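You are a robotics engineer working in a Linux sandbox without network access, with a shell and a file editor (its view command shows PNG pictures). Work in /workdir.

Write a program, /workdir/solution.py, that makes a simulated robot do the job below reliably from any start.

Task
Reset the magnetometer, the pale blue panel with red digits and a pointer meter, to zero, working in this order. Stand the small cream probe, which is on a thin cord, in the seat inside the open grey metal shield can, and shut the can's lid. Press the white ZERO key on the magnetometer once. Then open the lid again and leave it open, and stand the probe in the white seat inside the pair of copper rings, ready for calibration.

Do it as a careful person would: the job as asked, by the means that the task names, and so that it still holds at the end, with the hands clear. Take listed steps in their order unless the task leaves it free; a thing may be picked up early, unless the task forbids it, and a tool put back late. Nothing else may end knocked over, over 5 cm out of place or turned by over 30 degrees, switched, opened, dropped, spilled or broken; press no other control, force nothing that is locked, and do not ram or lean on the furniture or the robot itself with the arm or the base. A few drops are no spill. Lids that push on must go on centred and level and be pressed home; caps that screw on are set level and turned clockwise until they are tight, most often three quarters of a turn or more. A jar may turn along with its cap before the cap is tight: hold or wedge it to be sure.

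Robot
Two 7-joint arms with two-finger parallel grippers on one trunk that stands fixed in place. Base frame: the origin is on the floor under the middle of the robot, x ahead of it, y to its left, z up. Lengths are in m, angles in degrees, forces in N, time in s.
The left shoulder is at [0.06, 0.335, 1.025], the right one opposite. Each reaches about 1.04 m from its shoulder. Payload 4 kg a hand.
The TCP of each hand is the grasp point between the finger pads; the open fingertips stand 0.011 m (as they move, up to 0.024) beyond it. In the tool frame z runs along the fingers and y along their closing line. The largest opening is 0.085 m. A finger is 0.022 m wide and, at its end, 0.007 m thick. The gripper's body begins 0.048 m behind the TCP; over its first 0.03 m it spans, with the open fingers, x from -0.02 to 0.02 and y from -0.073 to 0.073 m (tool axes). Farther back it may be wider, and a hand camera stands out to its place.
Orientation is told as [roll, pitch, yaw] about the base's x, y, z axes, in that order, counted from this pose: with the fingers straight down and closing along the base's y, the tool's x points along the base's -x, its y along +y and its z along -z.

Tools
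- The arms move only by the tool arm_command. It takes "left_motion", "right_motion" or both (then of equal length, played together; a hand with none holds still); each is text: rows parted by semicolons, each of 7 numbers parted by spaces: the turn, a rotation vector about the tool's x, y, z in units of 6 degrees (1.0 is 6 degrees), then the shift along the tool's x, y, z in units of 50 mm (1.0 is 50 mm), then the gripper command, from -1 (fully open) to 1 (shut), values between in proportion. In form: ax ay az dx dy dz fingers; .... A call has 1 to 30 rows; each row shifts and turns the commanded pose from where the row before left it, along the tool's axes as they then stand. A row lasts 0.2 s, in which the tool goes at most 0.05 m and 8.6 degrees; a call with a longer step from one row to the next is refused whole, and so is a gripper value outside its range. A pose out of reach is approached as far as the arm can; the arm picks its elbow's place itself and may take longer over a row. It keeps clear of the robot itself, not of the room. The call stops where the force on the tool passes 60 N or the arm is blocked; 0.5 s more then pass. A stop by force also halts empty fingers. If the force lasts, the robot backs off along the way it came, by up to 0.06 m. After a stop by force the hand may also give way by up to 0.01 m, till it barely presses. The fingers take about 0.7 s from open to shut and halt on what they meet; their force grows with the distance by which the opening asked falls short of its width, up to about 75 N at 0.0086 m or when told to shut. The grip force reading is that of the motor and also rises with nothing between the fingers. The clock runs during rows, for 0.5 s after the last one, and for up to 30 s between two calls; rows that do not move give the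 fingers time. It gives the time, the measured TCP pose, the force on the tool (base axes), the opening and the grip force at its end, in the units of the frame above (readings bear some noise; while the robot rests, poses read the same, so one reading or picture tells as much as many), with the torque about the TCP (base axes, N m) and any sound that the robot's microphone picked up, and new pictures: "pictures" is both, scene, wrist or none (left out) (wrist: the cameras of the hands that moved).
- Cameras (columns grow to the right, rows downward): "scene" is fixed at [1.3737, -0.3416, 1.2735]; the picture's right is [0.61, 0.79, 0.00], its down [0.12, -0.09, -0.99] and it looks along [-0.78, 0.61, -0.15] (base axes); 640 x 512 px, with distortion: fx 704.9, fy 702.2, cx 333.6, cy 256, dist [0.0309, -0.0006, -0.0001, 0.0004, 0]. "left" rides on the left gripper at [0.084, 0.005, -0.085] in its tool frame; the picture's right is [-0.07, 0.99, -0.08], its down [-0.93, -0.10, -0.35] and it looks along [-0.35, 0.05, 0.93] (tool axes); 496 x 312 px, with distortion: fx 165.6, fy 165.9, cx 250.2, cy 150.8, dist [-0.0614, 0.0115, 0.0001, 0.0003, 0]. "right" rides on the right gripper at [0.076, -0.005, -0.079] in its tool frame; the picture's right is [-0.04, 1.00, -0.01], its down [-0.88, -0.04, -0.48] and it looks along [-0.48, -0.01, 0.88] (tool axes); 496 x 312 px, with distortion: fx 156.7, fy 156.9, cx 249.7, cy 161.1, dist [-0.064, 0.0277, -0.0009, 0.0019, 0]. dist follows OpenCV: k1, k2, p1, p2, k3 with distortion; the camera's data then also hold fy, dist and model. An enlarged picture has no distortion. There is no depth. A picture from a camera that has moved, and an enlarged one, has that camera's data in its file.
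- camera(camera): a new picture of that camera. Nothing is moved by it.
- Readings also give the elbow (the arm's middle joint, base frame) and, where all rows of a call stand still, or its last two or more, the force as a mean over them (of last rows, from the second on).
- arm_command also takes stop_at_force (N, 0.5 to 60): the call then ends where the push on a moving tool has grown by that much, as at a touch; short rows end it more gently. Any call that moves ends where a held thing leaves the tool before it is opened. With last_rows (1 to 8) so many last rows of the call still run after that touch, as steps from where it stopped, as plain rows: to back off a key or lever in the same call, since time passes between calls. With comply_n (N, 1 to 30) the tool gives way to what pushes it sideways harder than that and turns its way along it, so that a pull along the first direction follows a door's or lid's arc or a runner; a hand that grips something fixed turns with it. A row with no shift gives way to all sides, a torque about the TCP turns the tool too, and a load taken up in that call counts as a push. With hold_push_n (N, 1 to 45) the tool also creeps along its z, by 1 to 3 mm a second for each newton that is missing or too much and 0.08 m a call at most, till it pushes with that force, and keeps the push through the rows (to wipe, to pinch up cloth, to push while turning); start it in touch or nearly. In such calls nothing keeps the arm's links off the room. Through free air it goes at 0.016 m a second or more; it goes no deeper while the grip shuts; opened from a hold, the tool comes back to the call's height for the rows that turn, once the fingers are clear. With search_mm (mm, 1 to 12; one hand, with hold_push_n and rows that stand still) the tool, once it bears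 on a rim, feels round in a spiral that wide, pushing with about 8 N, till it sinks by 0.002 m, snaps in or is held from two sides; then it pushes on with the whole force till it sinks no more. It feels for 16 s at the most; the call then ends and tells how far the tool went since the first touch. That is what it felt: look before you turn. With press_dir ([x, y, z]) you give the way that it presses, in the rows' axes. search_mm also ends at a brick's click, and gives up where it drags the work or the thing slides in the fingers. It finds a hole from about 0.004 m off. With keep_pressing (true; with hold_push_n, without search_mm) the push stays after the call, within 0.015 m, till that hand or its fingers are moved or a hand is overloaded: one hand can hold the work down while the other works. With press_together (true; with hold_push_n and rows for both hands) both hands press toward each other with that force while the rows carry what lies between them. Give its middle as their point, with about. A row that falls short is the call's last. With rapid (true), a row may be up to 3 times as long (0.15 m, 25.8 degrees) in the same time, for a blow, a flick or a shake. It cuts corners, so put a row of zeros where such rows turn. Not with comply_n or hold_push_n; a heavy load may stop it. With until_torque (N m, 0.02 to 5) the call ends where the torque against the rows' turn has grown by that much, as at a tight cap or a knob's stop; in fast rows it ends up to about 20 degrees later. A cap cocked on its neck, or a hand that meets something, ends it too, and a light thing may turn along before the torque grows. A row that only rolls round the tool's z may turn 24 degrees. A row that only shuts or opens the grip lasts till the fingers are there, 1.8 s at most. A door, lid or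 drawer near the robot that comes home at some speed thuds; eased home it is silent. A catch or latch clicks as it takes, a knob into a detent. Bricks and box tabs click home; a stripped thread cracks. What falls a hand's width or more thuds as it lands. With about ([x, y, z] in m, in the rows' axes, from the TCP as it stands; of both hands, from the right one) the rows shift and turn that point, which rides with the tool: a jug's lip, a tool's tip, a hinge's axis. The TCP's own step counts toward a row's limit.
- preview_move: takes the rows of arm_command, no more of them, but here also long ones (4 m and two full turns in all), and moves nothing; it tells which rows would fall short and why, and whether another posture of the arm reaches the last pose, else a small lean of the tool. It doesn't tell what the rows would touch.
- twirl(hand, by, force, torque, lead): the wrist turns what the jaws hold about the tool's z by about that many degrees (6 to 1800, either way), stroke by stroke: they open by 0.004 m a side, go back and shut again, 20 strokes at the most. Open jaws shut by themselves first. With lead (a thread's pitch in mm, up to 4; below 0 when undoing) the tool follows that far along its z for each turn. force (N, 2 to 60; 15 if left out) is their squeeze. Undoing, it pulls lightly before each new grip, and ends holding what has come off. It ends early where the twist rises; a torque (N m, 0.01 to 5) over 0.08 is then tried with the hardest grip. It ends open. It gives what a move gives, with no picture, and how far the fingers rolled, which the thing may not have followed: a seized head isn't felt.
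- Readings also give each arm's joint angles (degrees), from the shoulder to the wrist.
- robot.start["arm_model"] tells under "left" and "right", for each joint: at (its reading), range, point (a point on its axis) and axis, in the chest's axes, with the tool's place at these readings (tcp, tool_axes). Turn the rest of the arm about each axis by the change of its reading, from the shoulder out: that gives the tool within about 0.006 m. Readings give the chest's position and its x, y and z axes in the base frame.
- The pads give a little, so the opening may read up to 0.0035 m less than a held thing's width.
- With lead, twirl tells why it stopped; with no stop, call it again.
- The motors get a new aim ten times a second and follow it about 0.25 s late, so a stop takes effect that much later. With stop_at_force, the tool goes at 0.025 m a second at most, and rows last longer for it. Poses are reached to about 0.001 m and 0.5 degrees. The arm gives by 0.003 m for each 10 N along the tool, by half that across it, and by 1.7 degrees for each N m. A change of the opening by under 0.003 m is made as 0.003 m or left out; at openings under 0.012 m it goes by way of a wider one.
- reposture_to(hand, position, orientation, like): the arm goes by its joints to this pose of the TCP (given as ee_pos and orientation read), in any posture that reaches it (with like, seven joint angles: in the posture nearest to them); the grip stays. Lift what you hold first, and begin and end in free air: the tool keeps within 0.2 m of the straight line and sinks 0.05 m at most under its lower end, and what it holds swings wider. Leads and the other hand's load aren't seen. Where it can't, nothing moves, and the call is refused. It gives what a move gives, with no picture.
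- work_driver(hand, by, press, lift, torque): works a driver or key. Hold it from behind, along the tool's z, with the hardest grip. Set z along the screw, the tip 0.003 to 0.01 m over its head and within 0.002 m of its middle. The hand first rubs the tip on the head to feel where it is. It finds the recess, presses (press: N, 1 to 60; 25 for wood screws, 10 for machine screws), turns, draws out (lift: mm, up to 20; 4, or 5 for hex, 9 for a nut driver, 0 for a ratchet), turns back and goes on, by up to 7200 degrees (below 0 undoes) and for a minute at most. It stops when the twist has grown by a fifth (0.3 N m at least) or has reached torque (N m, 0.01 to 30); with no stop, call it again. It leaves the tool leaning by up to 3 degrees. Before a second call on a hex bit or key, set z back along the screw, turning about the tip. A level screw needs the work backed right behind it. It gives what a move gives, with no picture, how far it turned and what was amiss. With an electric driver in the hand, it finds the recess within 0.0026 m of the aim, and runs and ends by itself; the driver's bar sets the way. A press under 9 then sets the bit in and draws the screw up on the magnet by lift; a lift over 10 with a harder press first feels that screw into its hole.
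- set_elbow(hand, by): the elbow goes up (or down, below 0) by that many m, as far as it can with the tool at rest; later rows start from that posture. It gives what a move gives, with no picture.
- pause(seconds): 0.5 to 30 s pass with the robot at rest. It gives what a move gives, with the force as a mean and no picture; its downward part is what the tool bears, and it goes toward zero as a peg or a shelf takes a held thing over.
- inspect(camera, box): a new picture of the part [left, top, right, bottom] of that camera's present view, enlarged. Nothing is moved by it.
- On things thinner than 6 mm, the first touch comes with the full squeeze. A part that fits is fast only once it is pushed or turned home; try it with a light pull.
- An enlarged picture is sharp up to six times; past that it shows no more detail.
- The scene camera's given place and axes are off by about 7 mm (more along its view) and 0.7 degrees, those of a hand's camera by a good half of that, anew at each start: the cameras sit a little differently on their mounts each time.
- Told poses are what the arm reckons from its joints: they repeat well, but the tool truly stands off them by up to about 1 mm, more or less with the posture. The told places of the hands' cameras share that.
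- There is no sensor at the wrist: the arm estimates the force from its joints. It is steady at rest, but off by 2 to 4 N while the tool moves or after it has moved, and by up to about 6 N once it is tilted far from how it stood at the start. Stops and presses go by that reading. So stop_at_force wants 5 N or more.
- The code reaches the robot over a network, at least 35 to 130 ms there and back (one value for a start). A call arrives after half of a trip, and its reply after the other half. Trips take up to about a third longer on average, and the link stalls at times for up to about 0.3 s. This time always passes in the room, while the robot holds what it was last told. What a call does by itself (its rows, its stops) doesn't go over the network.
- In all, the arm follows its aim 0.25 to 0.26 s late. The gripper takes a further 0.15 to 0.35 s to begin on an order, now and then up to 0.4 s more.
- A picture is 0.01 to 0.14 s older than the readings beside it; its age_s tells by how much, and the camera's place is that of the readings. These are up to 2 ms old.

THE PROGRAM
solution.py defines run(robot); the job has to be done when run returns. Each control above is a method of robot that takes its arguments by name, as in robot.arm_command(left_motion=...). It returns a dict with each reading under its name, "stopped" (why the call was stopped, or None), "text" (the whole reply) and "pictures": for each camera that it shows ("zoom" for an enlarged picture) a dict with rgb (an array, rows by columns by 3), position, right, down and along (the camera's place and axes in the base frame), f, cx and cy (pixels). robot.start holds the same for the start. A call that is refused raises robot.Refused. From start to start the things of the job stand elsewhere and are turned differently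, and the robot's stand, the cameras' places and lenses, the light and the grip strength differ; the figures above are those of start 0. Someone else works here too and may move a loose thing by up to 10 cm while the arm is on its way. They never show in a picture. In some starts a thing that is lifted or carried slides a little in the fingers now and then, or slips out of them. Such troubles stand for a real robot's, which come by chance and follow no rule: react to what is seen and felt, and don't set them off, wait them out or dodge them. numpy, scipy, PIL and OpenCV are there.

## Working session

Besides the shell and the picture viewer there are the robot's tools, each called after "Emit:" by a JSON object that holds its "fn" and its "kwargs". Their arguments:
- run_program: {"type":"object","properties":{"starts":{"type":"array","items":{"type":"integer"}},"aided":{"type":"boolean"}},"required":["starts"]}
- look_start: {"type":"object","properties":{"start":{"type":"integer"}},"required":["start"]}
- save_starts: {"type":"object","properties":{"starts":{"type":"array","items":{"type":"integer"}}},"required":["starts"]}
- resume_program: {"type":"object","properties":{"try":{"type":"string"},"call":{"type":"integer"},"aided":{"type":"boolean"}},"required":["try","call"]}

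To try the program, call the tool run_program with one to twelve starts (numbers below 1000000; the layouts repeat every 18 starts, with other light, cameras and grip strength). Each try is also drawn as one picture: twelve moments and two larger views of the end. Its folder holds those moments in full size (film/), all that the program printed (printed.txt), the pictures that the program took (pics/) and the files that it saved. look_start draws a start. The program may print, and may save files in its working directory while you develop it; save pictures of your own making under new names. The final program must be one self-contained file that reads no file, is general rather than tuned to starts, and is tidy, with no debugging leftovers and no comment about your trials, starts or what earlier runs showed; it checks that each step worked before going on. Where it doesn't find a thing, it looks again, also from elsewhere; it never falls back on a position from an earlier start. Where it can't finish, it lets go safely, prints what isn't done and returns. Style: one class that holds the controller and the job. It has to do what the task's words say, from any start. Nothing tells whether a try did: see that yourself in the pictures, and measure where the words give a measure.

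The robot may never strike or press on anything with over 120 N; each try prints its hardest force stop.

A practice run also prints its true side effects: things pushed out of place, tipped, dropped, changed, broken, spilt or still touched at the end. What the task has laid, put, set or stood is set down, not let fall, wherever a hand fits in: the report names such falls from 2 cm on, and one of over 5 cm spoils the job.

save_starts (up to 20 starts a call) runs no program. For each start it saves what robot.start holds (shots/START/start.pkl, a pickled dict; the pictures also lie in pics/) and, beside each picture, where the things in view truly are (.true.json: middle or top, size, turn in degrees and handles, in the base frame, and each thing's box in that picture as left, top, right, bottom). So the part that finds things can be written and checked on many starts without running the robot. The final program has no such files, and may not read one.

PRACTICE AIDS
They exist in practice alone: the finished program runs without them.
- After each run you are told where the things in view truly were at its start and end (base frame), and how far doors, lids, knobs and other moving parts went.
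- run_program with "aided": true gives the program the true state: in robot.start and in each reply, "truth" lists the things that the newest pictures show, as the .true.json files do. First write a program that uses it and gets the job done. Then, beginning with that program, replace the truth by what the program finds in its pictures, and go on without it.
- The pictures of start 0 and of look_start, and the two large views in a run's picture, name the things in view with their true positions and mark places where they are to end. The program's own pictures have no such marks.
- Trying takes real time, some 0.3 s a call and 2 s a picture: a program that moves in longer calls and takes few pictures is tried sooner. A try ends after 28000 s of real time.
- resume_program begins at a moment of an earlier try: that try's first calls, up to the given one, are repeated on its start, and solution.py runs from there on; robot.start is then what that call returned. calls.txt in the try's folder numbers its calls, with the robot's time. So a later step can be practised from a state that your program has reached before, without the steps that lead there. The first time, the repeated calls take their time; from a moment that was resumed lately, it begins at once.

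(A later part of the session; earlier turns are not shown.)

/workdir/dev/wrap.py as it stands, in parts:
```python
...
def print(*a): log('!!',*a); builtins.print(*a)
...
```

```bash
cd /workdir && cat src/f_job.py
```

```text
# ---------------------------------------------------------------- the job

class MagnetometerReset:
    """Controls the robot through the job. A step that goes wrong raises RuntimeError and is tried again."""

    def __init__(self, robot):
        self.robot = robot
        self.reading = robot.start
        self.hand = None  # the hand at work; the other one rests
        self.aim = None  # the pose that its next rows start from
        self.opening = WIDE_OPEN
        self.load = None  # the probe's pose in the tool frame while it is held
        self.clicks = 0
        self.retries = 0
        self.latched = False
        self.pressed = False
        self.poses = {}
        self.lenses = {camera: make_view(picture, np.eye(4), None)
                       for camera, picture in robot.start["pictures"].items()}
        self.mounts = {hand: inverse(self.tool(hand)) @ self.lenses[hand].pose for hand in SHOULDERS}
        self.corrections = {}
        self.grounds = {}
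        self.overviews = [self.view(camera, picture, ()) for camera, picture in robot.start["pictures"].items()]

    def run(self):
        steps = [("finding the can, the rings and the magnetometer", self.survey, 3),
                 ("seeing that the lid is open", lambda: self.set_lid(LID_OPEN), 4),
                 ("standing the probe in the can", lambda: self.stand_probe("can", CAN), 10),
                 ("shutting the lid", lambda: self.set_lid(0), 5),
                 ("pressing ZERO", self.zero, 3),
                 ("opening the lid again", lambda: self.set_lid(LID_OPEN), 5),
                 ("standing the probe between the rings", lambda: self.stand_probe("coil", COIL), 10),
                 ("seeing that the lid has stayed open", lambda: self.set_lid(LID_OPEN), 3)]
        for index, (_, step, attempts) in enumerate(steps):
            if not any(self.attempt(step, retries) for retries in range(attempts)):
                print("Not done:", "; ".join(name for name, _, _ in steps[index:]))
                break
        self.attempt(self.rest, 0)

    def attempt(self, step, retries):
        """Run a step, which tells whether it has seen its result; after trouble, let go."""
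        self.retries = retries
        for action in (step, self.let_go):
            try:
                return action()
            except (RuntimeError, self.robot.Refused) as trouble:
                print("Trouble:", trouble)
        return False

    # ------------------------------------------------------------ moving

    def tool(self, hand=None):
        hand = hand or self.hand
        attitude = Rotation.from_euler("xyz", self.reading[f"{hand}_orientation"], degrees=True)
        return frame(self.reading[f"{hand}_ee_pos"], attitude.as_matrix() @ FINGERS_DOWN)

    def width(self, hand=None):
        return self.reading[f"{hand or self.hand}_width"]

    def follow(self, poses, **options):
        """Lead the tool through the poses, a row each. Tells whether it was stopped on the way."""
        steps = [step_between(start, end) for start, end in zip([self.aim, *poses], poses)]
        rows = [" ".join(f"{value:.5f}" for value in (*np.degrees(step[3:]) / 6, *step[:3] / 0.05,
                                                      1 - 2 * self.opening / WIDE_OPEN)) for step in steps]
        for first in range(0, len(rows), 30):
            self.reading = self.robot.arm_command(**{f"{self.hand}_motion": ";".join(rows[first:first + 30])}, **options)
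            self.clicks += self.reading["text"].partition("heard:")[2].partition("\n")[0].count("click")
            if self.reading["stopped"]:
                break
        self.aim = self.tool() if self.reading["stopped"] else poses[-1]
        if self.load is not None and ("left the tool" in (self.reading["stopped"] or "") or self.width() < 0.02):
            self.load = None
            raise RuntimeError("the probe slipped out of the fingers")
        return bool(self.reading["stopped"])

    def move(self, poses, **options):
        """Go through free air, and check that the tool has arrived."""
        stopped = self.follow(poses, **options)
        self.aim = self.tool()
        miss = step_between(self.aim, poses[-1])
        if stopped or np.linalg.norm(miss[:3]) > 0.01 or np.linalg.norm(miss[3:]) > 0.06:
            raise RuntimeError(self.reading["stopped"] or "the arm fell short of a pose")

    def push(self, goal, stride, force):
        """Go straight toward a pose until something resists. Tells whether it did."""
        return self.follow(line(self.aim, goal, stride), stop_at_force=force)

    def withdraw(self, goal):
        """Go straight out of a touch."""
        self.follow(line(self.aim, goal, 0.015))
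        self.aim = self.tool()

    def grip(self, opening):
        self.opening = opening
        self.follow([self.aim] * 2)

    def relax(self):
        """Take the load off the arm by aiming it at where it is."""
        self.follow(line(self.aim, self.tool(), 0.005))

    def bench(self):
        return self.poses["can"] @ shift(0, 0, -CAN_OVER_BENCH)

    def bodies(self, without=()):
        known = [solids(BLOCKS[name], pose) for name, pose in self.poses.items() if name not in without]
        return np.concatenate([np.zeros((0, 5, 3)), *known])

    def obstacles(self, without=()):
        """What the hands keep off: the things, the bench, and the room over it that has not been looked at."""
        unseen = [slab(2, 0.4, 0, 0.21)]
        if "magnetometer" in self.poses:
            middle = step_between(self.bench(), self.poses["magnetometer"])[0]
            unseen = [np.add(unseen[0], (middle + side * (2 + WORK_WIDTH), 0, 0)) for side in (-1, 1)]
        return np.concatenate([self.bodies(without), solids([slab(2, 0.4, -0.1, 0), *unseen], self.bench())])

    @staticmethod
    def effort(hand, poses, opening, bodies):
        """The cost of holding a hand at these poses; infinite where it is out of reach or would touch."""
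        worst = max(strain(hand, pose) for pose in poses)
        free = worst < 1 and all(clearance(bodies, place(pose, hand_points(opening))) > 0.001 for pose in poses)
        return worst ** 6 if free else np.inf

    def travel(self, goal):
        """Go to a pose by the lowest way that is clear for the hand and its load."""
        bodies, points = self.obstacles(), hand_points(max(self.opening, round(self.width(), 3)))
        if self.load is not None:
            points = np.concatenate([points, place(self.load, PROBE.edges[:, 0])])
        ends = [self.aim, goal]
        rising, sinking = (min(clearance(bodies, place(end, points)), 0.002) - 0.003 for end in ends)
        needs = rising, 0.008 if self.load is None else 0.018, sinking
        for height in self.bench()[2, 3] + span(0, 0.39, 0.03):
            high = [shift(0, 0, max(height - end[2, 3], 0)) @ end for end in ends]
            legs = line(ends[0], high[0], 0.025), self.cross(*high), line(high[1], goal, 0.025)
            if all(clearance(bodies, place(pose, points)) > need for leg, need in zip(legs, needs) for pose in leg):
                return self.move(sum(legs, []))
        raise RuntimeError("there is no clear way for the hand")

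    def cross(self, start, end):
        """A straight way on which the wrist rolls through the middle of its range, not past its stop."""
        middle = nudge(start, step_between(start, end) / 2)
        first, halfway, last = (wrist_state(self.hand, pose)[3] for pose in (start, middle, end))
        if abs(first - last) > 150:
            middle = middle @ turn("z", halfway - (first + last) / 2)
        return line(start, middle, 0.03) + line(middle, end, 0.03)

    def straighten(self, hand, heading=0):
        """Bring an arm that is high above the bench into its resting posture."""
        pose = rest_pose(hand, heading)
        attitude = Rotation.from_matrix(pose[:3, :3] @ FINGERS_DOWN).as_euler("xyz", degrees=True)
        self.reading = self.robot.reposture_to(hand=hand, position=pose[:3, 3].tolist(),
                                               orientation=attitude.tolist(), like=REST_JOINTS)

    def rest(self):
        if self.hand and self.load is None:
            self.travel(rest_pose(self.hand))
            self.straighten(self.hand)
            self.hand = None

    def use(self, hand):
        """Set a hand to work, with its arm untwisted and its camera trued on its own finger pads."""
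        joints = self.reading[f"{hand}_joint angles"]
        if hand != self.hand or abs(joints[2]) > 70 or abs(joints[4]) > 110 or joints[5] < 0:
            self.rest()
            self.hand, self.aim, self.opening = hand, self.tool(hand), WIDE_OPEN
        if hand not in self.corrections:
            self.grounds[hand] = bench_colour(self.sweep([0.05 * self.retries])[0], self.bench())
            view = self.zoom(hand, self.tool()[:3, 3], 0.04)._replace(blockers=self.bodies())
            if not self.true_up(hand, view, pads_shape(self.width()), self.tool(), 0.01):
                raise RuntimeError(f"the {hand} camera does not see its fingers")

    def let_go(self):
        """Stand a held probe on a free part of the bench, free the fingers and draw back."""
        if self.hand is None:
            return
        self.relax()
        if self.load is not None:
            self.withdraw(shift(0, 0, STANDOFF) @ self.aim)
            held = self.tool() @ self.load
            lowest = place(held, PROBE.edges[:, 0])[:, 2].min()
            self.lay_down(shift(*self.free_spot()[:3, 3] - (*held[:2, 3], lowest)) @ held)
        else:
            if self.opening < self.width() - 0.002:
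                self.grip(min(self.width() + 0.016, WIDE_OPEN))
            self.withdraw(self.aim @ shift(0, 0, -STANDOFF))

    # ------------------------------------------------------------ looking

    def view(self, camera, picture, without):
        hands = [solids(hand_blocks(self.width(hand)), self.tool(hand)) for hand in SHOULDERS]
        return make_view(picture, self.corrections.get(camera, np.eye(4)),
                         np.concatenate([self.bodies(without), *hands]))

    def glance(self, camera):
        return self.view(camera, self.robot.camera(camera=camera)["pictures"][camera], BLOCKS)

    def zoom(self, camera, point, radius, without=()):
        """An enlarged view round a point, or of the nearest part of the camera's field."""
        lens = self.lenses[camera]
        if camera in self.mounts:
            lens = lens._replace(pose=self.tool(camera) @ self.mounts[camera])
        size = np.array(lens.image.shape[1::-1])
        middle, half = np.clip(project(lens, point), 10, size - 10), max(radius * pixels_per_metre(lens, point), 20)
        box = np.clip([middle - half, middle + half], 0, size).astype(int).ravel().tolist()
        return self.view(camera, self.robot.inspect(camera=camera, box=box)["pictures"]["zoom"], without)

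    def true_up(self, camera, view, shape, pose, radius):
        """Correct a camera's told place so that it sees a shape where that is known to be."""
        fit = fit_near([view], shape, pose, radius, (0.005, 0.005, 0.005, 0, 0, 0))
        if fit.support > WELL_SEEN:
            self.corrections[camera] = (self.corrections.get(camera, np.eye(4))
                                        @ inverse(view.pose) @ pose @ inverse(fit.pose) @ view.pose)
        return fit.support > WELL_SEEN

    def look_at(self, point, side, lean, distance):
        """Hold the camera over a point, leaning sideways and toward the robot by about these angles."""
        bodies, options = self.obstacles(), []
        for farther, aside, forth, tilt in itertools.product((0, 0.04, 0.08, 0.16), (0, -15, 15, -35, 35),
                                                             (0, -15, 15), (5, 15, 25, 33)):
            eye = (frame(point, self.bench()[:3, :3]) @ turn("yx", (side + aside, lean + forth))
                   @ shift(0, 0, distance + farther))
            pose = frame(eye[:3, 3], self.bench()[:3, :3]) @ pointing(lean + forth + tilt)
            pose = pose @ shift(*-self.mounts[self.hand][:3, 3])
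            cost = 5 * farther + abs(aside) / 30 + abs(forth) / 60 + abs(tilt - 18) / 100
            options.append((cost + strain(self.hand, pose) ** 6, pose))
        for _, pose in sorted(options, key=lambda option: option[0]):
            if self.effort(self.hand, [pose, shift(0, 0, -0.02) @ pose], WIDE_OPEN, bodies) < np.inf:
                self.travel(pose)
                if self.opening < WIDE_OPEN:
                    self.grip(WIDE_OPEN)
                return
        raise RuntimeError("the hand cannot get a view")

    def examine(self, point, radius, lean, distance, without):
        """Two enlarged views of a point, from its left and its right, and from elsewhere on each retry."""
        first = np.copysign(13, (self.aim[:3, 3] - point) @ self.bench()[:3, 0])
        views = []
        for side in (first, -first):
            self.look_at(point, side, lean + 10 * np.sin(2 * self.retries), distance)
            views.append(self.zoom(self.hand, point, radius, without))
        return views

    def locate(self, name, shape, middle, radius, distance, slack, lean=15):
        """Measure a roughly known thing with the hand's camera, and give the views."""
        views = self.examine(place(self.poses[name], middle), radius, lean, distance, [name])
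        fit = fit_near(views, shape, self.poses[name], slack, UPRIGHT)
        if fit.support < WELL_SEEN:
            raise RuntimeError(f"the {name} is not seen")
        self.poses[name] = fit.pose
        return views

    def align_scene(self, name, shape, slack):
        """Make the scene camera agree with the hand's camera on where a thing is, if it sees that thing."""
        view = self.zoom("scene", self.poses[name][:3, 3], 0.08 + slack, [name])
        self.true_up("scene", view, shape, self.poses[name], slack)

    def sweep(self, places):
        """Wide views from high over the bench, at these distances along it from the can."""
        views = []
        for along in places:
            self.look_at(place(self.bench(), (along, 0.05, 0)), 0, 25, 0.42)
            views.append(self.glance(self.hand))
        return views

    def survey(self):
        """Find the coil, the can and the magnetometer; each attempt adds views from new places."""
        self.rest()
        for hand in SHOULDERS:
            self.straighten(hand, (0, 20, -20)[self.retries])
            self.overviews.append(self.glance(hand))
        for closer in (False, True):
            if closer:
                self.use(min(SHOULDERS, key=lambda hand: np.linalg.norm(self.poses["can"][:3, 3] - SHOULDERS[hand])))
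                self.overviews += self.sweep(np.array([-1, 1]) * (0.11 + 0.06 * self.retries))
            coil = spot_coil(self.overviews)
            self.poses = {"coil": coil, "can": spot_can(self.overviews, coil)}
        views = self.locate("can", CAN, (0, 0.04, 0.06), 0.13, 0.36, 0.03)
        self.poses["lid"] = fit_lid(views, self.poses["can"])[0].pose
        self.poses["coil"] = frame((*coil[:2, 3], self.bench()[2, 3] + COIL_OVER_BENCH), self.bench()[:3, :3])
        self.align_scene("can", CAN, 0.04)
        self.grounds["scene"] = bench_colour(self.lenses["scene"], self.bench())
        panel = spot_magnetometer(self.overviews, self.poses["can"])
        if panel is not None:
            self.poses["magnetometer"] = panel
        return panel is not None

    # ------------------------------------------------------------ the probe

    def is_probe(self, view, fit):
        """Whether a fit is good, and the hand's camera sees cream where the probe should be."""
        core = place(fit.pose, grid([0], [0], span(0.005, 0.085, 0.005)).reshape(-1, 3))
        shown = project(view, core[in_sight(view.blockers, view.pose[:3, 3], core)])
        return (fit.support > WELL_SEEN and len(shown) > 0
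                and np.percentile(sample(cream(view, self.grounds[self.hand]), shown), 80) > 0.15)

    def find_probe(self):
        """Search the bench for the probe, wherever and however it stands or lies."""
        middle, back = step_between(self.bench(), self.poses["magnetometer"])[:2]
        cameras = [self.hand] * 3 + ["scene"]
        views = [*self.sweep(np.array([-0.15, 0, 0.15]) + 0.08 * np.sin(2 * self.retries)), self.glance("scene")]
        tints = [cream(view, self.grounds[camera]) for view, camera in zip(views, cameras)]
        for spot in spot_probes(views, tints, self.bench() @ shift(middle, back, 0)):
            close = [*self.examine(spot, 0.085, 22, 0.28, ()), self.zoom("scene", spot, 0.1)]
            tints = [cream(view, self.grounds[camera]) for view, camera in zip(close, cameras[1:])]
            fit = fit_probe(close, tints, self.bench(), spot)
            if any(self.is_probe(view, fit) for view in close[:2]):
                probe = self.poses["probe"] = face_cord(close, fit.pose)
                if probe[2, 2] > 0.97 and 0.004 < probe[2, 3] - self.bench()[2, 3] < 0.016:
                    floor = (*probe[:2, 3], self.bench()[2, 3] + HOLDER_OVER_BENCH)
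                    self.poses.setdefault("holder", frame(floor, self.bench()[:3, :3]))
                return
        raise RuntimeError("the probe is not seen")

    def measure_probe(self, guess, doubt):
        """The probe's pose close to a guess, by the hand's and the scene camera; None if it is not there."""
        middle = place(guess, (0, 0, PROBE_LENGTH / 2))
        views = [self.zoom(self.hand, middle, 0.06, ["probe"]), self.zoom("scene", middle, 0.08, ["probe"])]
        leans = [(0, 0.05 * angle, 0, angle, 0, 0) for angle in (-0.12, -0.06, 0.06, 0.12)]
        fit = fit_near(views, PROBE, guess, 0.012, doubt, leans)
        return fit.pose if self.is_probe(views[0], fit) else None

    def confirm_probe(self, guess):
        self.poses.pop("probe", None)
        probe = self.measure_probe(guess, LOOSE)
        if probe is None:
            raise RuntimeError("the probe is not where it was expected")
        self.poses["probe"] = probe

    def free_spot(self):
        """The place on the bench near the can that is farthest from all things."""
        spots = [self.bench() @ shift(x, y, 0) for x in span(-0.2, 0.2, 0.02) for y in span(-0.07, 0.07, 0.02)]
        return max(spots, key=lambda spot: clearance(self.bodies(["probe"]), spot[None, :3, 3]))

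    def plan_transfer(self, goals, stops):
        """The hand, grip and target of the first move on the cheapest way to a goal, by way of the stops."""
        stations, bodies = [self.poses["probe"], *goals, *stops], self.obstacles(["probe"])
        ways = list(itertools.product(SHOULDERS, GRIPS))

        def cost(station, hand, grip):
            tool = station @ grip.quarter @ grip.tool
            poses = [tool, tool @ shift(0, 0, -STANDOFF), *(shift(0, 0, rise) @ tool for rise in (0.04, 0.08, 0.12))]
            return self.effort(hand, poses, AROUND_PROBE, bodies) + grip.cost + 0.2 * (hand != self.hand)

        costs = np.array([[cost(station, *way) for way in ways] for station in stations])
        links = costs[:, None] + costs[None] + 3
        target = csgraph.dijkstra(links.min(axis=2), indices=range(1, len(goals) + 1), min_only=True,
                                  return_predecessors=True)[1][0]
        return (*ways[links[0, target].argmin()], stations[target]) if target > 0 else None

    def pick(self, grip):
        self.grip(AROUND_PROBE)
        self.travel(self.poses["probe"] @ grip.quarter @ grip.tool @ shift(0, 0, -STANDOFF))
        self.confirm_probe(self.poses["probe"])
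        tool = self.poses.pop("probe") @ grip.quarter @ grip.tool
        near = tool @ shift(0, 0, 0.01 - STANDOFF)
        self.move(line(self.aim, near, 0.005) + line(near, tool, 0.005), stop_at_force=15)
        self.grip(0)
        if abs(self.width() - PROBE_WIDTH) > 0.006:
            raise RuntimeError("the fingers missed the probe")
        self.load = inverse(grip.tool)
        self.withdraw(shift(0, 0, STANDOFF) @ self.aim)

    def release(self):
        self.load = None
        self.grip(AROUND_PROBE)
        self.withdraw(self.aim @ shift(0, 0, -STANDOFF))

    def check_load(self):
        """See how the probe sits in the fingers now, since it may have slid."""
        probe = self.measure_probe(self.tool() @ self.load, BETWEEN_PADS)
        if probe is not None:
            self.load = inverse(self.tool()) @ probe

    def holding(self, target, height):
        """The tool's pose that holds the probe this high over a target."""
        return shift(0, 0, height) @ target @ inverse(self.load)

    def lay_down(self, target):
        self.travel(self.holding(target, 0.025))
        self.check_load()
        self.move(line(self.aim, self.holding(target, 0.012), 0.01, 3))
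        self.push(self.holding(target, -0.008), 0.003, 7)
        self.release()

    def insert(self, seat):
        """Lower the held probe to the floor of a seat, feeling round if it lands on the rim."""
        self.travel(self.holding(seat, SEAT_DEPTH + 0.015))
        for x, y in FEELERS:
            self.check_load()
            target = seat @ shift(x, y, 0)
            self.move(line(self.aim, self.holding(target, SEAT_DEPTH + 0.006), 0.01, 3))
            if not self.push(self.holding(target, SEAT_DEPTH - 0.008), 0.003, 7):
                self.push(self.holding(target, -0.006), 0.004, 7)
            if (self.tool() @ self.load)[2, 3] < seat[2, 3] + 0.006:
                return self.release()
            self.withdraw(self.holding(target, SEAT_DEPTH + 0.012))
        raise RuntimeError("the probe does not go into the seat")

    def seated(self, name):
        """Whether the probe was last seen standing in a seat; in the can, with its cord toward the lid's gap."""
        if "probe" not in self.poses:
            return False
        probe = inverse(self.poses[name]) @ self.poses["probe"]
        return np.abs(probe[:3, 3]).max() < 0.009 and probe[2, 2] > 0.97 and (name != "can" or probe[0, 0] > 0.7)

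    def stand_probe(self, name, shape):
        """Make one move toward the seat of the can or the coil, and tell whether the probe stands there."""
        if self.load is not None:
            self.let_go()
        if "probe" not in self.poses:
            self.find_probe()
        if self.seated(name):
            return True
        turns = [self.poses[name] @ turn("z", quarter) for quarter in (0, 90, 180, 270)]
        goals, stops = (turns[:1], turns[1:]) if name == "can" else (turns, [])
        plan = self.plan_transfer(goals, []) or self.plan_transfer(goals, stops + lying_poses(self.free_spot()))
        if plan is None:
            del self.poses["probe"]
            raise RuntimeError("no hand can take the probe as it lies")
        hand, grip, target = plan
        self.use(hand)
        into_seat = any(target is pose for pose in turns)
        if into_seat:
            quarter = inverse(self.poses[name]) @ target
            self.locate(name, shape, (0, 0, 0.02), 0.07, 0.24, 0.02)
            self.align_scene(name, shape, 0.012)
            target = self.poses[name] @ quarter
        self.pick(grip)
        (self.insert if into_seat else self.lay_down)(target @ grip.quarter)
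        self.confirm_probe(target)
        return self.seated(name)

    # ------------------------------------------------------------ the lid

    def measure_lid(self):
        middle = place(self.poses["lid"], (0, -0.05, 0.025))
        fit, angle = fit_lid(self.examine(middle, 0.11, 25, 0.27, ["lid"]), self.poses["can"])
        if fit.support < WELL_SEEN:
            raise RuntimeError("the lid is not seen")
        self.poses["lid"] = fit.pose
        return angle

    def swing(self, hinge, tilts, start, end, pace, **options):
        """Lead the tab along its arc from where the pads have rolled to, by pace degrees a row."""
        along, *outward = (inverse(hinge) @ self.tool() @ PINCH)[:3, 3]
        stopped = self.follow([tab_grip(hinge, angle, tilts, along, np.hypot(*outward))
                               for angle in np.linspace(start, end, int(abs(end - start) / pace) + 2)[1:]], **options)
        if self.width() < ON_TAB + 0.001:
            raise RuntimeError("the lid's tab slipped out of the fingers")
        return not stopped

    def set_lid(self, goal):
        """Tell whether the lid is seen shut (goal 0) or open; if not, take it there by its tab."""
        angle = self.measure_lid()
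        if angle > goal - 14 if goal else angle < (3 if self.latched else 1):
            return True
        hinge, bodies = self.poses["can"] @ HINGE, self.obstacles(["lid"])

        def cost(hand, *tilts):
            poses = [tab_grip(hinge, at, tilts, 0, radius) for at in (0, 50, 115) for radius in (TAB_RADIUS, 0.16)]
            return (self.effort(hand, poses, AROUND_TAB, bodies) + 0.3 * (hand != self.hand)
                    + (abs(tilts[0] - 55) + abs(tilts[1] - 35)) / 60)

        hand, *tilts = cheapest(cost, SHOULDERS, (45, 50, 55), (35, 42, 48, 54, 60))
        measured_by = self.hand
        self.use(hand)
        if hand != measured_by:
            angle = self.measure_lid()
        hinge = self.poses["lid"] @ turn("x", angle)
        self.grip(AROUND_TAB)
        self.travel(tab_grip(hinge, angle, tilts, 0, TAB_RADIUS + 0.03))
        self.move(line(self.aim, tab_grip(hinge, angle, tilts), 0.005), stop_at_force=12)
        if angle < 8 < goal:
            self.grip(0)
            self.swing(hinge, tilts, angle, 12, 1.5, stop_at_force=55)
            angle = 12
        self.grip(ON_TAB)
        clicks, stages = self.clicks, np.linspace(angle, goal or min(angle, 8), int(abs(goal - angle) / 14) + 2)
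        for start, end in zip(stages, stages[1:]):
            if not self.swing(hinge, tilts, start, end, 4):
                raise RuntimeError("something stops the lid")
        if not goal:
            self.swing(hinge, tilts, stages[-1], -2.5, 0.7, stop_at_force=20)
            if self.clicks == clicks:
                self.grip(0)
                self.push(shift(0, 0, -0.018) @ self.aim, 0.0015, 35)
            self.latched = self.clicks > clicks
        self.poses["lid"] = hinge @ turn("x", -goal)
        self.relax()
        self.grip(AROUND_TAB)
        self.withdraw(tab_grip(hinge, goal, tilts, 0, TAB_RADIUS + 0.03))
        return False

    # ------------------------------------------------------------ the ZERO key

    def read_display(self):
        """The glow of the red digits over the display, from 0 to 1."""
        panel = self.poses["magnetometer"]
        view = self.zoom(self.hand, place(panel, DISPLAY), 0.07)
        spots = place(panel, DISPLAY + grid(span(-0.08, 0.08, 0.0005), [0], span(-0.014, 0.014, 0.0005)))
        glow = sample(blur(view.image[..., 0] - view.image[..., 2], 1.5), project(view, spots))
        if glow.max() < 40:
            raise RuntimeError("the display is not seen")
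        return np.maximum(glow, 0) / glow.max()

    def face_display(self):
        self.look_at(place(self.poses["magnetometer"], DISPLAY), 0, 50, 0.27)

    def press_key(self):
        bodies = self.obstacles()

        def poses(heading, tilt):
            key = self.poses["magnetometer"]
            ready = key_touch(key @ shift(0, -0.01, 0), heading, tilt)
            return ready @ shift(0, 0, -STANDOFF), ready, key_touch(key, heading, tilt)

        def cost(hand, heading, tilt):
            return (self.effort(hand, poses(heading, tilt), 0, bodies) + 0.3 * (hand != self.hand)
                    + abs(heading) / 100 + abs(tilt - 48) / 50)

        choices = range(-40, 41, 10), range(44, 61, 2)
        self.use(cheapest(cost, SHOULDERS, *choices)[0])
        view = self.locate("magnetometer", KEYS, (0.03, 0, 0), 0.075, 0.25, 0.025, lean=48)[0]
        key, bodies = self.poses["magnetometer"], self.obstacles()
        white, blue = sample(blur(view.image, 8), project(view, place(key, [(0, 0, 0), BLUE_KEY])))
        if white[0] < 1.3 * blue[0]:
            raise RuntimeError("the key beside the blue one is not white")
        _, heading, tilt = cheapest(cost, [self.hand], *choices)
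        away, ready, _ = poses(heading, tilt)
        self.face_display()
        before = self.read_display()
        self.grip(0)
        self.travel(away)
        self.move(line(self.aim, ready, 0.01))
        deepest = key_touch(key @ shift(0, 0.008 + 0.006 * self.retries, 0), heading, tilt)
        clicks, back = self.clicks, line(deepest, deepest @ shift(0, 0, -STANDOFF), 0.015)
        self.follow(line(self.aim, deepest, 0.0025) + back, stop_at_force=14 + 14 * self.retries, last_rows=len(back))
        self.aim, self.pressed = self.tool(), True
        if self.clicks == clicks:
            self.face_display()
            self.pressed = self.read_display().sum() > 1.3 * before.sum()

    def zero(self):
        """Press the key, unless it has taken already, and wait till the display has come to rest."""
        if not self.pressed:
            self.press_key()
        if not self.pressed:
            return False
        self.face_display()
        shown = [self.read_display()]
        for _ in range(12):
            self.robot.pause(seconds=3)
            shown.append(self.read_display())
            if len(shown) > 2 and np.ptp(shown[-3:], axis=0).max() < 0.3:
                return True
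        return False


def run(robot):
    MagnetometerReset(robot).run()
```

```bash
cd /workdir && cat dev/wrap.py dev/t_coarse.py dev/util.py dev/mont.py; ls runs shots | head -100
```

```text
import builtins, pickle, time
np.set_printoptions(precision=1,suppress=True,linewidth=220)
def log(*a):
    with open('log.txt','a') as f: builtins.print(*a,file=f)
def print(*a): log('!!',*a); builtins.print(*a)
_T={};_M=[None];_J=[None];_N=[0]
def _truth(r):
    tr=r.get('truth')
    if tr:
        for t in (tr['things'] if isinstance(tr,dict) else tr): _T[t['name']]=t
def _bench():
    REF={('shield can seat','top'):(0,0,0),('shield can lid','pivot'):(0,.052,.062),('calibration coil seat','top'):(-.26,-.03,.025),('magnetometer zero key','handles'):(-.045,.215,.07),('magnetometer zero key','centre'):(-.045,.2175,.07)}
    if not _T: return _J[0].poses.get('can',np.eye(4))
    P=np.array([v for k,v in REF.items() if k[0] in _T],float);Q=np.array([np.ravel(_T[k[0]][k[1]]) for k in REF if k[0] in _T])
    a,b=P-P.mean(0),Q-Q.mean(0); th=np.arctan2((a[:,0]*b[:,1]-a[:,1]*b[:,0]).sum(),(a[:,:2]*b[:,:2]).sum())
    M=turn('z',np.degrees(th));M[:3,3]=Q.mean(0)-M[:3,:3]@P.mean(0);return M
def _p(pose):
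    if pose is None: return 'None'
    s=step_between(_bench(),pose);return f'{s[:3]*1000} {np.degrees(s[3:])}'
def _tp():
    t=_T.get('fluxgate probe')
    return f"true centre {place(inverse(_bench()),t['centre'])*1000} tilt {t.get('tilt')}" if t else ''
class _R:
    def __init__(s,r): s.r=r;s.start=r.start;s.Refused=r.Refused;_truth(r.start)
    def __getattr__(s,n):
        def f(**k):
            r=getattr(s.r,n)(**k);_truth(r);J=_J[0];_N[0]+=1
            if n in('arm_command','reposture_to'):
                h=k.get('hand',J.hand);B=_bench()
                log('   #%d t%.0f'%(_N[0],r['clock']),h[0],place(inverse(B),r[h+'_ee_pos'])*1000,'F',np.round(r[h+'_force']@B[:3,:3]).astype(int),'w%.1f'%(r[h+'_width']*1000),'q',np.round(r[h+'_joint angles']).astype(int),(r['stopped'] or '')[11:85],r['text'].partition('heard:')[2].partition('\n')[0],_T.get('shield can lid',{}).get('now',''))
            return r
        return f
def _keep(name,views,shape,pose,**more):
    name='%03d_%s'%(_N[0],name);ims=[]
    pickle.dump(dict(views=[tuple(v._replace(image=v.image.astype(np.uint8))) for v in views],pose=pose,bench=_bench(),truth=dict(_T),grounds=_J[0].grounds,hand=_J[0].hand,poses=_J[0].poses,**more),open(name+'.pkl','wb'))
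    for v in views:
        im=np.ascontiguousarray(v.image.astype(np.uint8)[...,::-1])
        for u in project(v,seen_edges(v,shape,pose)[0]): cv2.circle(im,tuple(np.round(u*8).astype(int)),9,(0,255,0),-1,cv2.LINE_AA,3)
        ims.append(cv2.resize(im,(im.shape[1]*312//im.shape[0],312),interpolation=cv2.INTER_AREA))
    cv2.imwrite(name+'.jpg',np.hstack(ims));return name
def _wrap():
    G=globals();o={k:G[k] for k in('fit_near','fit_lid','fit_probe','face_cord','spot_coil','spot_can','spot_magnetometer','cheapest','spot_probes')}
    def fit_near(views,shape,guess,*a):
        f=o['fit_near'](views,shape,guess,*a);n=[k for k in('CAN','COIL','KEYS','PROBE') if G[k] is shape] or ['pads']
        log(_keep(n[0],views,shape,f.pose,guess=guess,args=a),len(views),_p(f.pose),'sup %.2f'%f.support,'moved',step_between(guess,f.pose)[:3]*1000,*(['centre',place(inverse(_bench())@f.pose,(0,0,.045))*1000,_tp()] if shape is PROBE else []));return f
    def fit_lid(views,can):
        f,a=o['fit_lid'](views,can);log(_keep('LID',views,LID,f.pose),_p(f.pose),'sup %.2f'%f.support,_T.get('shield can lid',{}).get('now'));return f,a
    def fit_probe(views,tints,bench,spot):
        t=time.process_time();f=o['fit_probe'](views,tints,bench,spot);log(_keep('find',views,PROBE,f.pose,spot=spot),_p(f.pose),'sup %.2f'%f.support,'centre',place(inverse(_bench())@f.pose,(0,0,.045))*1000,_tp(),'cpu %.1f'%(time.process_time()-t));return f
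    def spot_probes(views,tints,zone):
        _keep('sweep',views,CAN,_J[0].poses['can'],zone=zone);return o['spot_probes'](views,tints,zone)
    def simple(k,show):
        def f(*a):
            r=o[k](*a);log(k,show(r));return r
        return f
    G.update(fit_near=fit_near,fit_lid=fit_lid,fit_probe=fit_probe,spot_probes=spot_probes,cheapest=simple('cheapest',str),**{k:simple(k,_p) for k in('face_cord','spot_coil','spot_can','spot_magnetometer')})
_wrap()
class Dev(MagnetometerReset):
    def attempt(s,step,retries):
        r=super().attempt(step,retries);log('== attempt',retries,r,'t',s.reading['clock']);return r
    def plan_transfer(s,g,st):
        t=time.process_time();r=super().plan_transfer(g,st)
        log('plan',r and (r[0],'quarter',np.degrees(step_between(np.eye(4),r[1].quarter)[5]).round().item(),'tcp',r[1].tool[:3,3]*1000,'tilt',np.degrees(np.arccos(-r[1].tool[2,2])).round().item(),'cost %.2f'%r[1].cost,_p(r[2])),'cpu %.1f'%(time.process_time()-t));return r
    def read_display(s):
        r=super().read_display();log('display',r.sum(),np.abs(r-getattr(s,'_d',r)).max());s._d=r;return r
def run(robot):
    _T.clear();_N[0]=0
    _J[0]=Dev(_R(robot));_J[0].run()
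from util import *
for f in('a_geom','b_shapes','c_see','d_find'): exec(open(f'src/{f}.py').read())
none=solids([slab(.01,.01,-5,-4)],np.eye(4))
for s in sorted(int(x) for x in os.listdir('shots')):
    if len(sys.argv)>1 and str(s) not in sys.argv: continue
    st=pickle.load(open(f'shots/{s}/start.pkl','rb'));T={}
    for f in glob.glob(f'shots/{s}/pics/*.true.json'): T.update({t['name']:t for t in json.load(open(f))['things']})
    M=bench(T,True);V=[make_view(p,np.eye(4),none) for p in st['pictures'].values()];t=time.time()
    c=spot_coil(V);t1=time.time();e=step_between(M@shift(-.26,-.03,.025),c);k=spot_can(V,c);e2=step_between(M,k)
    print(s,np.round(e[:3]*1000),'%.1f'%np.degrees(e[5]),np.round(e2[:3]*1000),'t %.1f %.1f'%(t1-t,time.time()-t1))
import pickle,sys,json,os,glob,time
sys.path.insert(0,'/workdir/dev')
from mont import mont
import numpy as np, cv2
np.set_printoptions(precision=2,suppress=True,linewidth=200)
from scipy.optimize import least_squares
REF={('shield can seat','top'):(0,0,0),('shield can lid','pivot'):(0,.052,.062),('calibration coil seat','top'):(-.26,-.03,.025),('magnetometer zero key','handles'):(-.045,.215,.07),('magnetometer zero key','centre'):(-.045,.2175,.07),('magnetometer scale key','handles'):(.015,.215,.07),('radiation counter count key','handles'):(.015,.215,.281)}
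def bench(T,probe=False):
    ref=dict(REF)
    if probe: ref[('fluxgate probe','centre')]=(.21,.08,.003)
    P=np.array([v for k,v in ref.items() if k[0] in T],float);Q=np.array([np.ravel(T[k[0]][k[1]]) for k in ref if k[0] in T])
    a,b=P-P.mean(0),Q-Q.mean(0); th=np.arctan2((a[:,0]*b[:,1]-a[:,1]*b[:,0]).sum(),(a[:,:2]*b[:,:2]).sum())
    M=np.eye(4);M[:2,:2]=[[np.cos(th),-np.sin(th)],[np.sin(th),np.cos(th)]];M[:3,3]=Q.mean(0)-M[:3,:3]@P.mean(0);return M
def draw(G,view,items,z=2):
    im=cv2.resize(view.image.astype(np.uint8),None,fx=z,fy=z,interpolation=cv2.INTER_CUBIC)
    for shape,pose in items:
        p,_=G['seen_edges'](view,shape,pose)
        for u in G['project'](view,p): cv2.circle(im,tuple(np.round(((u+.5)*z-.5)*8).astype(int)),9,(0,255,0),-1,cv2.LINE_AA,3)
    return im
import pickle,sys,numpy as np
from PIL import Image
def mont(ims,cols,out,scale=1):
    ims=[Image.fromarray(i) if isinstance(i,np.ndarray) else i for i in ims]
    ims=[i.resize((int(i.width*scale),int(i.height*scale)),Image.LANCZOS) for i in ims]
    w=max(i.width for i in ims);h=max(i.height for i in ims)
    M=Image.new('RGB',(w*cols,h*((len(ims)+cols-1)//cols)))
    for k,i in enumerate(ims): M.paste(i,(w*(k%cols),h*(k//cols)))
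    M.save(out)
if __name__=='__main__':
    S=pickle.load(open(sys.argv[1]+'/shots.pkl','rb')); D={s['name']:s for s in S}
    mont([D[n]['rgb'] for n in sys.argv[4:]],int(sys.argv[2]),'dev/m.png',float(sys.argv[3]))
runs:
002_start1
003_start1
004_start17
004_start4
004_start9
005_start17
006_start0
006_start17
006_start2
006_start3
006_start5
006_start6
006_start7
006_start8
007_start17
007_start35
007_start8
007_start9
009_start11
009_start12
009_start17
009_start4
009_start5
009_start9
010_start4
011_start4
011_start9
012_start4

shots:
0
1
10
11
12
13
14
15
16
17
18
19
2
20
21
22
23
24
25
26
27
28
29
3
30
31
32
33
34
35
4
5
53
6
7
71
8
9
```

```bash
cd /workdir && cat solution.py | tail -60; echo ----; cat runs/012_start4/printed.txt | head -60; echo ----; grep -n "" runs/011_start4/log.txt | sed -n 75,125p | cut -c1-220
```

```text
import numpy as np
from scipy.spatial.transform import Rotation as Rot
def run(robot):
    s=robot.start;R=Rot.from_euler('xyz',s['left_orientation'],degrees=True).as_matrix()@np.diag([-1,1,-1])
    v=np.array([np.sin(np.radians(42)),np.cos(np.radians(42)),0]);tot=0
    for d in [8]+[1.5]*8+[-1.5]*8:
        tot+=d;x=R.T@v*d/50
        r=robot.arm_command(left_motion='0 0 0 %f %f %f 1'%tuple(x),pictures='wrist');t=r['truth'];t=t['things'] if isinstance(t,dict) else t
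        print(tot,[k['now'] for k in t if 'zero key' in k['name']],round(v@r['left_force'],1),r['text'].partition('heard:')[2].partition('\n')[0])
----
8 [-0.0] -2.3 
9.5 [-0.0] -3.0 
11.0 [0.001] -5.4  click
12.5 [0.0017] -5.3 
14.0 [0.002] -6.8 
15.5 [0.002] -10.6 
17.0 [0.002] -13.1 
18.5 [0.002] -17.5 
20.0 [0.002] -21.2 
18.5 [0.002] -17.0 
17.0 [0.002] -13.9 
15.5 [0.002] -11.9 
14.0 [0.002] -8.3 
12.5 [0.0018] -6.0 
11.0 [0.001] -4.6 
9.5 [-0.0] -1.6 
8.0 [-0.0] -0.3 
----
75:   #81 t146 l [  61.8 -137.9  189. ] F [ 0 -1  0] w85.1 q [  -1    2  -37  116   55   69 -109]   -0.0
76:082_LID [-1.4 50.7 61.3] [-0.8 -0.   0.3] sup 0.80 -0.0
77:== attempt 1 True t 145.8
78:cheapest ('left', 10, 46)
79:   #83 t150 l [ 44.9  82.4 168.2] F [ 1 -3  0] w85.1 q [-19  14 -21 106  64  44 -90]   -0.0
80:   #85 t152 l [-67.5  80.9 167. ] F [ 1 -2  0] w85.1 q [-32   4 -15 117  58  27 -76]   -0.0
81:086_KEYS 2 [-46.2 214.2  69.8] [0.  0.  0.2] sup 0.93 moved [-3.7  4.4 -9.5]
82:cheapest ('left', 10, 46)
83:   #87 t154 l [-100.8   30.6  208.9] F [ 1 -1  0] w85.1 q [-32  -9 -14 126  63  26 -81]   -0.0
84:display 2728.836 0.0
85:   #89 t156 l [-100.6   30.7  208.7] F [ 1 -1  0] w0.0 q [-32  -9 -14 126  63  26 -81]   -0.0
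86:   #90 t159 l [-42.6 152.1 105.3] F [ 2 -2  2] w0.0 q [-29  22 -17 106  70  38 -97]   -0.0
87:   #91 t160 l [-48.1 181.3  78.7] F [ 1 -2  1] w0.0 q [ -29   26  -14  105   76   35 -101]   -0.0
88:   #92 t164 l [-43.4 170.6 106.3] F [ 1 -1  0] w0.0 q [-29  23 -16 104  70  38 -95]   click, click -0.0
89:   #93 t166 l [-100.9   30.6  208.9] F [ 1 -2  0] w0.0 q [-32  -9 -14 126  62  25 -79]   -0.0
90:   #94 t168 l [-100.6   30.7  208.9] F [ 1 -2  0] w85.1 q [-32  -9 -14 126  62  25 -79]   -0.0
91:display 5442.757 0.9419273
92:display 5419.566 0.04180914
93:display 5444.542 0.034358382
94:== attempt 0 True t 168.1
95:   #100 t178 l [ -61.1 -122.2  209.2] F [0 0 1] w85.1 q [-20 -20 -22 120  28  54 -63]   -0.0
96:   #102 t180 l [  61.4 -122.1  209.8] F [-1 -3  1] w85.1 q [-19  -1 -44 107  42  66 -88]   -0.0
97:103_LID [-1.4 51.  61.4] [-0.8 -0.   0.3] sup 0.86 -0.0
98:cheapest ('left', 45, 42)
99:   #104 t182 l [  61.5 -122.   209.9] F [-1 -3  1] w78.0 q [-19  -1 -44 107  42  66 -88]   -0.0
100:   #105 t184 l [ -0.7 -97.2 132. ] F [ 1 -2  2] w78.0 q [ -22   -2  -40  128   56   49 -103]   -0.0
101:   #106 t186 l [ -0.8 -69.  120.9] F [ 1 -2  1] w78.0 q [ -24    1  -38  128   62   46 -106]   -0.0
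102:   #107 t188 l [ -0.4 -68.8 121. ] F [-8 -4  2] w59.8 q [ -24    1  -38  128   62   46 -106]   0.1
103:   #108 t190 l [ -0.1 -56.5 139.6] F [  1   9 -12] w59.8 q [-25   0 -36 124  58  46 -98]   11.2
104:   #109 t191 l [ -0.2 -56.  139.2] F [-1 -1  0] w59.8 q [-25   0 -36 124  58  46 -98]   11.2
105:   #110 t192 l [ -0.2 -35.8 161.4] F [-1 -2 -3] w59.8 q [-27  -1 -33 120  52  45 -87]   25.8
106:   #111 t194 l [ -0.2 -12.5 177.1] F [-3 -4 -2] w59.8 q [-29   0 -31 116  49  45 -80]   39.7
107:   #112 t195 l [ -0.4  13.4 186.6] F [ 0 -4 -2] w59.8 q [-30   2 -30 112  48  45 -76]   53.2
108:   #113 t196 l [ -0.3  38.8 190.6] F [-3 -9  2] w59.8 q [-32   5 -29 107  45  45 -70]   66.1
109:   #114 t198 l [ -0.1  68.4 189.2] F [-1 -7  2] w59.8 q [-33   8 -28 104  46  44 -68]   81.6
110:   #115 t199 l [ -0.4  95.5 180.8] F [ 0 -6  3] w59.8 q [-33  12 -26 102  47  43 -68]   96.0
111:   #116 t201 l [ -0.2 120.3 165.4] F [ 1 -5  3] w59.8 q [-33  15 -25 100  50  41 -69]   110.2
112:   #117 t201 l [ -0.3 120.8 165. ] F [ 2 -3  3] w59.8 q [-33  15 -25 100  50  41 -69]   110.5
113:   #118 t203 l [ -0.  119.8 165.1] F [ 0 -2  0] w78.8 q [-33  15 -25 100  50  41 -69]   110.3
114:   #119 t204 l [ -1.5 142.8 189.7] F [ 1 -3  0] w78.8 q [-35  16 -26  94  46  44 -62]   110.3
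115:== attempt 0 False t 204.1
116:   #120 t207 l [ 59.4 -51.5 202.9] F [ 1 -2  0] w78.8 q [-12   3 -33 112  58  59 -98]   110.3
117:   #121 t208 l [ 59.3 -51.4 202.8] F [ 1 -2  0] w85.1 q [-12   3 -33 112  58  59 -98]   110.3
118:   #123 t210 l [-60.8 -50.9 202.9] F [ 0 -3  1] w85.1 q [-23 -14 -20 125  47  41 -76]   110.3
119:124_LID [-1.  52.1 60.8] [-108.3   -0.2    0.2] sup 0.76 110.3
120:== attempt 1 True t 210.2
121:plan ('left', 'quarter', 0.0, 'tcp', array([  0. , -13.6, 101.6]), 'tilt', 30.0, 'cost 0.24', '[-258.9  -34.6   25.4] [0.  0.  0.2]') cpu 3.8
122:   #125 t217 l [-204.5  -94.8  180.5] F [ 0 -1  1] w85.1 q [ -4 -15  30 111  12  67 -17]   110.3
123:   #127 t219 l [-311.7 -146.2  166.3] F [ 2 -1  1] w85.1 q [-10 -30  37 120  21  66  -8]   110.3
124:128_COIL 2 [-261.2  -31.2   25.5] [-0.   0.   0.2] sup 0.82 moved [-2.3  3.4  0.1]
125:129_COIL 1 [-261.4  -32.5   24.3] [0.  0.  0.2] sup 0.78 moved [-0.2 -1.3 -1.1]
```

```bash
cd /workdir && sed -n 85,100p runs/011_start4/calls.txt | cut -c1-600; ls runs/011_start4 runs/011_start9
```

```text
85 151.5 s arm_command
86 151.6 s inspect
87 154.1 s arm_command
88 154.2 s inspect
89 156.2 s arm_command
90 158.7 s arm_command
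91 160.1 s arm_command
92 163.6 s arm_command
93 166.3 s arm_command
94 168.1 s arm_command
95 168.1 s inspect
96 171.7 s pause
97 171.7 s inspect
98 175.3 s pause
99 175.3 s inspect
100 177.6 s arm_command
runs/011_start4:
007_pads.jpg
007_pads.pkl
015_CAN.jpg
015_CAN.pkl
015_LID.jpg
015_LID.pkl
016_CAN.jpg
016_CAN.pkl
020_LID.jpg
020_LID.pkl
027_sweep.jpg
027_sweep.pkl
032_find.jpg
032_find.pkl
038_CAN.jpg
038_CAN.pkl
039_CAN.jpg
039_CAN.pkl
043_PROBE.jpg
043_PROBE.pkl
049_PROBE.jpg
049_PROBE.pkl
056_PROBE.jpg
056_PROBE.pkl
061_LID.jpg
061_LID.pkl
082_LID.jpg
082_LID.pkl
086_KEYS.jpg
086_KEYS.pkl
103_LID.jpg
103_LID.pkl
124_LID.jpg
124_LID.pkl
128_COIL.jpg
128_COIL.pkl
129_COIL.jpg
129_COIL.pkl
133_PROBE.jpg
133_PROBE.pkl
139_PROBE.jpg
139_PROBE.pkl
146_PROBE.jpg
146_PROBE.pkl
151_LID.jpg
151_LID.pkl
calls.txt
film
film.png
log.txt
pics
printed.txt
solution.py

runs/011_start9:
007_pads.jpg
007_pads.pkl
015_CAN.jpg
015_CAN.pkl
015_LID.jpg
015_LID.pkl
016_CAN.jpg
016_CAN.pkl
calls.txt
film
film.png
log.txt
pics
printed.txt
solution.py
```

```bash
cd /workdir && cat > solution.py <<'E'
import numpy as np
from scipy.spatial.transform import Rotation as Rot
def run(robot):
    s=robot.start;R=Rot.from_euler('xyz',s['left_orientation'],degrees=True).as_matrix()@np.diag([-1,1,-1])
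    v=np.array([np.sin(np.radians(42)),np.cos(np.radians(42)),0]);p0=np.array(s['left_ee_pos'])
    def row(d): return '0 0 0 %f %f %f 1'%tuple(R.T@v*d/50)
    def go(tag,rows,**k):
        r=robot.arm_command(left_motion=';'.join(rows),pictures='wrist',**k);t=r['truth'];t=t['things'] if isinstance(t,dict) else t
        print(tag,round((np.array(r['left_ee_pos'])-p0)@v*1000,1),[k['now'] for k in t if 'zero key' in k['name']],round(v@r['left_force'],1),r['text'].partition('heard:')[2].partition('\n')[0],'|',(r['stopped'] or '')[:150])
        return r
    def home(r):
        d=R.T@(p0-np.array(r['left_ee_pos']))/0.05
        return go('  home',['0 0 0 %f %f %f 1'%tuple(d/3)]*3)
    home(go('A stop14',[row(2.25)]*8,stop_at_force=14))
    home(go('B stop14 last -v',[row(2.25)]*8+[row(-10)]*2,stop_at_force=14,last_rows=2))
    home(go('C plain 15',[row(1.5)]*10))
    home(go('D plain 15 and back slow',[row(1.5)]*10+[row(-3)]*5))
    home(go('E plain 15 and back fast',[row(2.5)]*6+[row(0)]*2+[row(-15)]))
    home(go('F plain 18 and back z',[row(2.25)]*8+['0 0 0 0 0 -0.27 1']*3))
    home(go('G stop14 18 and back z',[row(2.25)]*8+['0 0 0 0 0 -0.27 1']*3,stop_at_force=14,last_rows=3))
    home(go('H stop8',[row(2.25)]*10,stop_at_force=8))
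    home(go('I stop8 last',[row(2.25)]*10+[row(-10)]*2,stop_at_force=8,last_rows=2))
E
```

```text
(no output)
```

Emit:
{"fn": "resume_program", "kwargs": {"try": "011_start4", "call": 91, "aided": true}}

```text
start 4: the program ran to its end; ended at 196 s after 18 calls; force stops 0; side effects: the hand isn't clear of shield lid; picture: runs/013_start4/film.png
truly, at the start (base frame, m): fluxgate probe middle [0.699, 0.402, 0.911], turned -42.0 degrees; shield can seat top [0.489, 0.483, 0.908], turned -42.0 degrees; shield can lid middle [0.552, 0.564, 1.011], turned to 108.9 degrees (shut 0.0, open 115.0); magnetometer zero key middle [0.602, 0.674, 0.978], slid to -0.0 (shut 0.0, open 0.002); calibration coil seat top [0.276, 0.635, 0.933], turned -42.0 degrees; radiation counter volts dial middle [0.552, 0.709, 1.2], turned to -75.0 degrees (shut -75.0, open 75.0); radiation counter count key middle [0.646, 0.634, 1.19], slid to -0.0 (shut 0.0, open 0.002); radiation counter power switch middle [0.474, 0.787, 1.19], turned to -7.0 degrees (shut -7.0, open 7.0); magnetometer coil dial middle [0.529, 0.729, 0.988], turned to -75.0 degrees (shut -75.0, open 75.0); magnetometer scale key middle [0.646, 0.634, 0.978], slid to -0.0 (shut 0.0, open 0.002)
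truly, at the end (base frame, m): fluxgate probe middle [0.49, 0.482, 0.953], turned -43.0 degrees; shield can lid middle [0.482, 0.486, 1.005], turned to -0.0 degrees (shut 0.0, open 115.0); magnetometer zero key middle [0.602, 0.674, 0.978], slid to -0.0 (shut 0.0, open 0.002); magnetometer scale key middle [0.646, 0.634, 0.978], slid to -0.0 (shut 0.0, open 0.002); magnetometer coil dial middle [0.529, 0.729, 0.988], turned to -75.0 degrees (shut -75.0, open 75.0); magnetometer power switch middle [0.466, 0.793, 0.978], turned to 7.0 degrees (shut -7.0, open 7.0); radiation counter count key middle [0.646, 0.634, 1.19], slid to -0.0 (shut 0.0, open 0.002); radiation counter volts dial middle [0.552, 0.709, 1.2], turned to -75.0 degrees (shut -75.0, open 75.0); probe cord middle [0.648, 0.426, 0.895]; radiation counter power switch middle [0.474, 0.787, 1.19], turned to -7.0 degrees (shut -7.0, open 7.0); ionosonde power switch middle [0.348, 0.901, 0.957], turned to -7.0 degrees (shut -7.0, open 7.0); ionosonde sweep key middle [0.268, 0.976, 0.978], slid to -0.0 (shut 0.0, open 0.002)
truly, parts that move: shield can lid turns from 0 (shut) to 115 (open) degrees: 108.9 at the start, -0 to 108.9 on the way, -0 at the end; magnetometer zero key slides from 0 (shut) to 2 (open) mm: -0 at the start, -0 to 2 on the way, -0 at the end; radiation counter volts dial turns from -75 (shut) to 75 (open) degrees: -75 at the start, -75 to -75 on the way, -75 at the end; radiation counter count key slides from 0 (shut) to 2 (open) mm: -0 at the start, -0 to -0 on the way, -0 at the end; radiation counter power switch turns from -7 (shut) to 7 (open) degrees: -7 at the start, -7 to -7 on the way, -7 at the end; magnetometer coil dial turns from -75 (shut) to 75 (open) degrees: -75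 at the start, -75 to -75 on the way, -75 at the end; magnetometer scale key slides from 0 (shut) to 2 (open) mm: -0 at the start, -0 to -0 on the way, -0 at the end; magnetometer power switch turns from -7 (shut) to 7 (open) degrees: 7 at the start, 7 to 7 on the way, 7 at the end
A stop14 11.9 [0.002] -15.9  click | 
  home 6.0 [-0.0] -1.4  | 
B stop14 last -v -7.7 [-0.0] -1.8  click | 
  home 0.4 [-0.0] -3.6  | 
C plain 15 11.6 [0.002] -9.6  click | 
  home 3.3 [-0.0] -1.4  | 
D plain 15 and back slow 3.6 [-0.0] -1.2  click | 
  home -0.4 [-0.0] -1.6  | 
E plain 15 and back fast 0.4 [-0.0] -1.8  click | 
  home -1.0 [-0.0] -2.1  | 
F plain 18 and back z -11.7 [0.002] -1.8  click | 
  home -0.3 [0.002] -2.1  | 
G stop14 18 and back z -11.2 [-0.0] -0.1  | 
  home 0.8 [-0.0] -2.3  | 
H stop8 10.6 [0.0012] -4.6  click | stopped in row 8 (left hand): the force on the tool changed by as much as was asked; the commanded pose now lies on the row's line, as far along as th
  home 1.4 [-0.0] -1.6  | 
I stop8 last -8.8 [-0.0] -1.6  click | 
  home 0.3 [-0.0] -3.5  |
```

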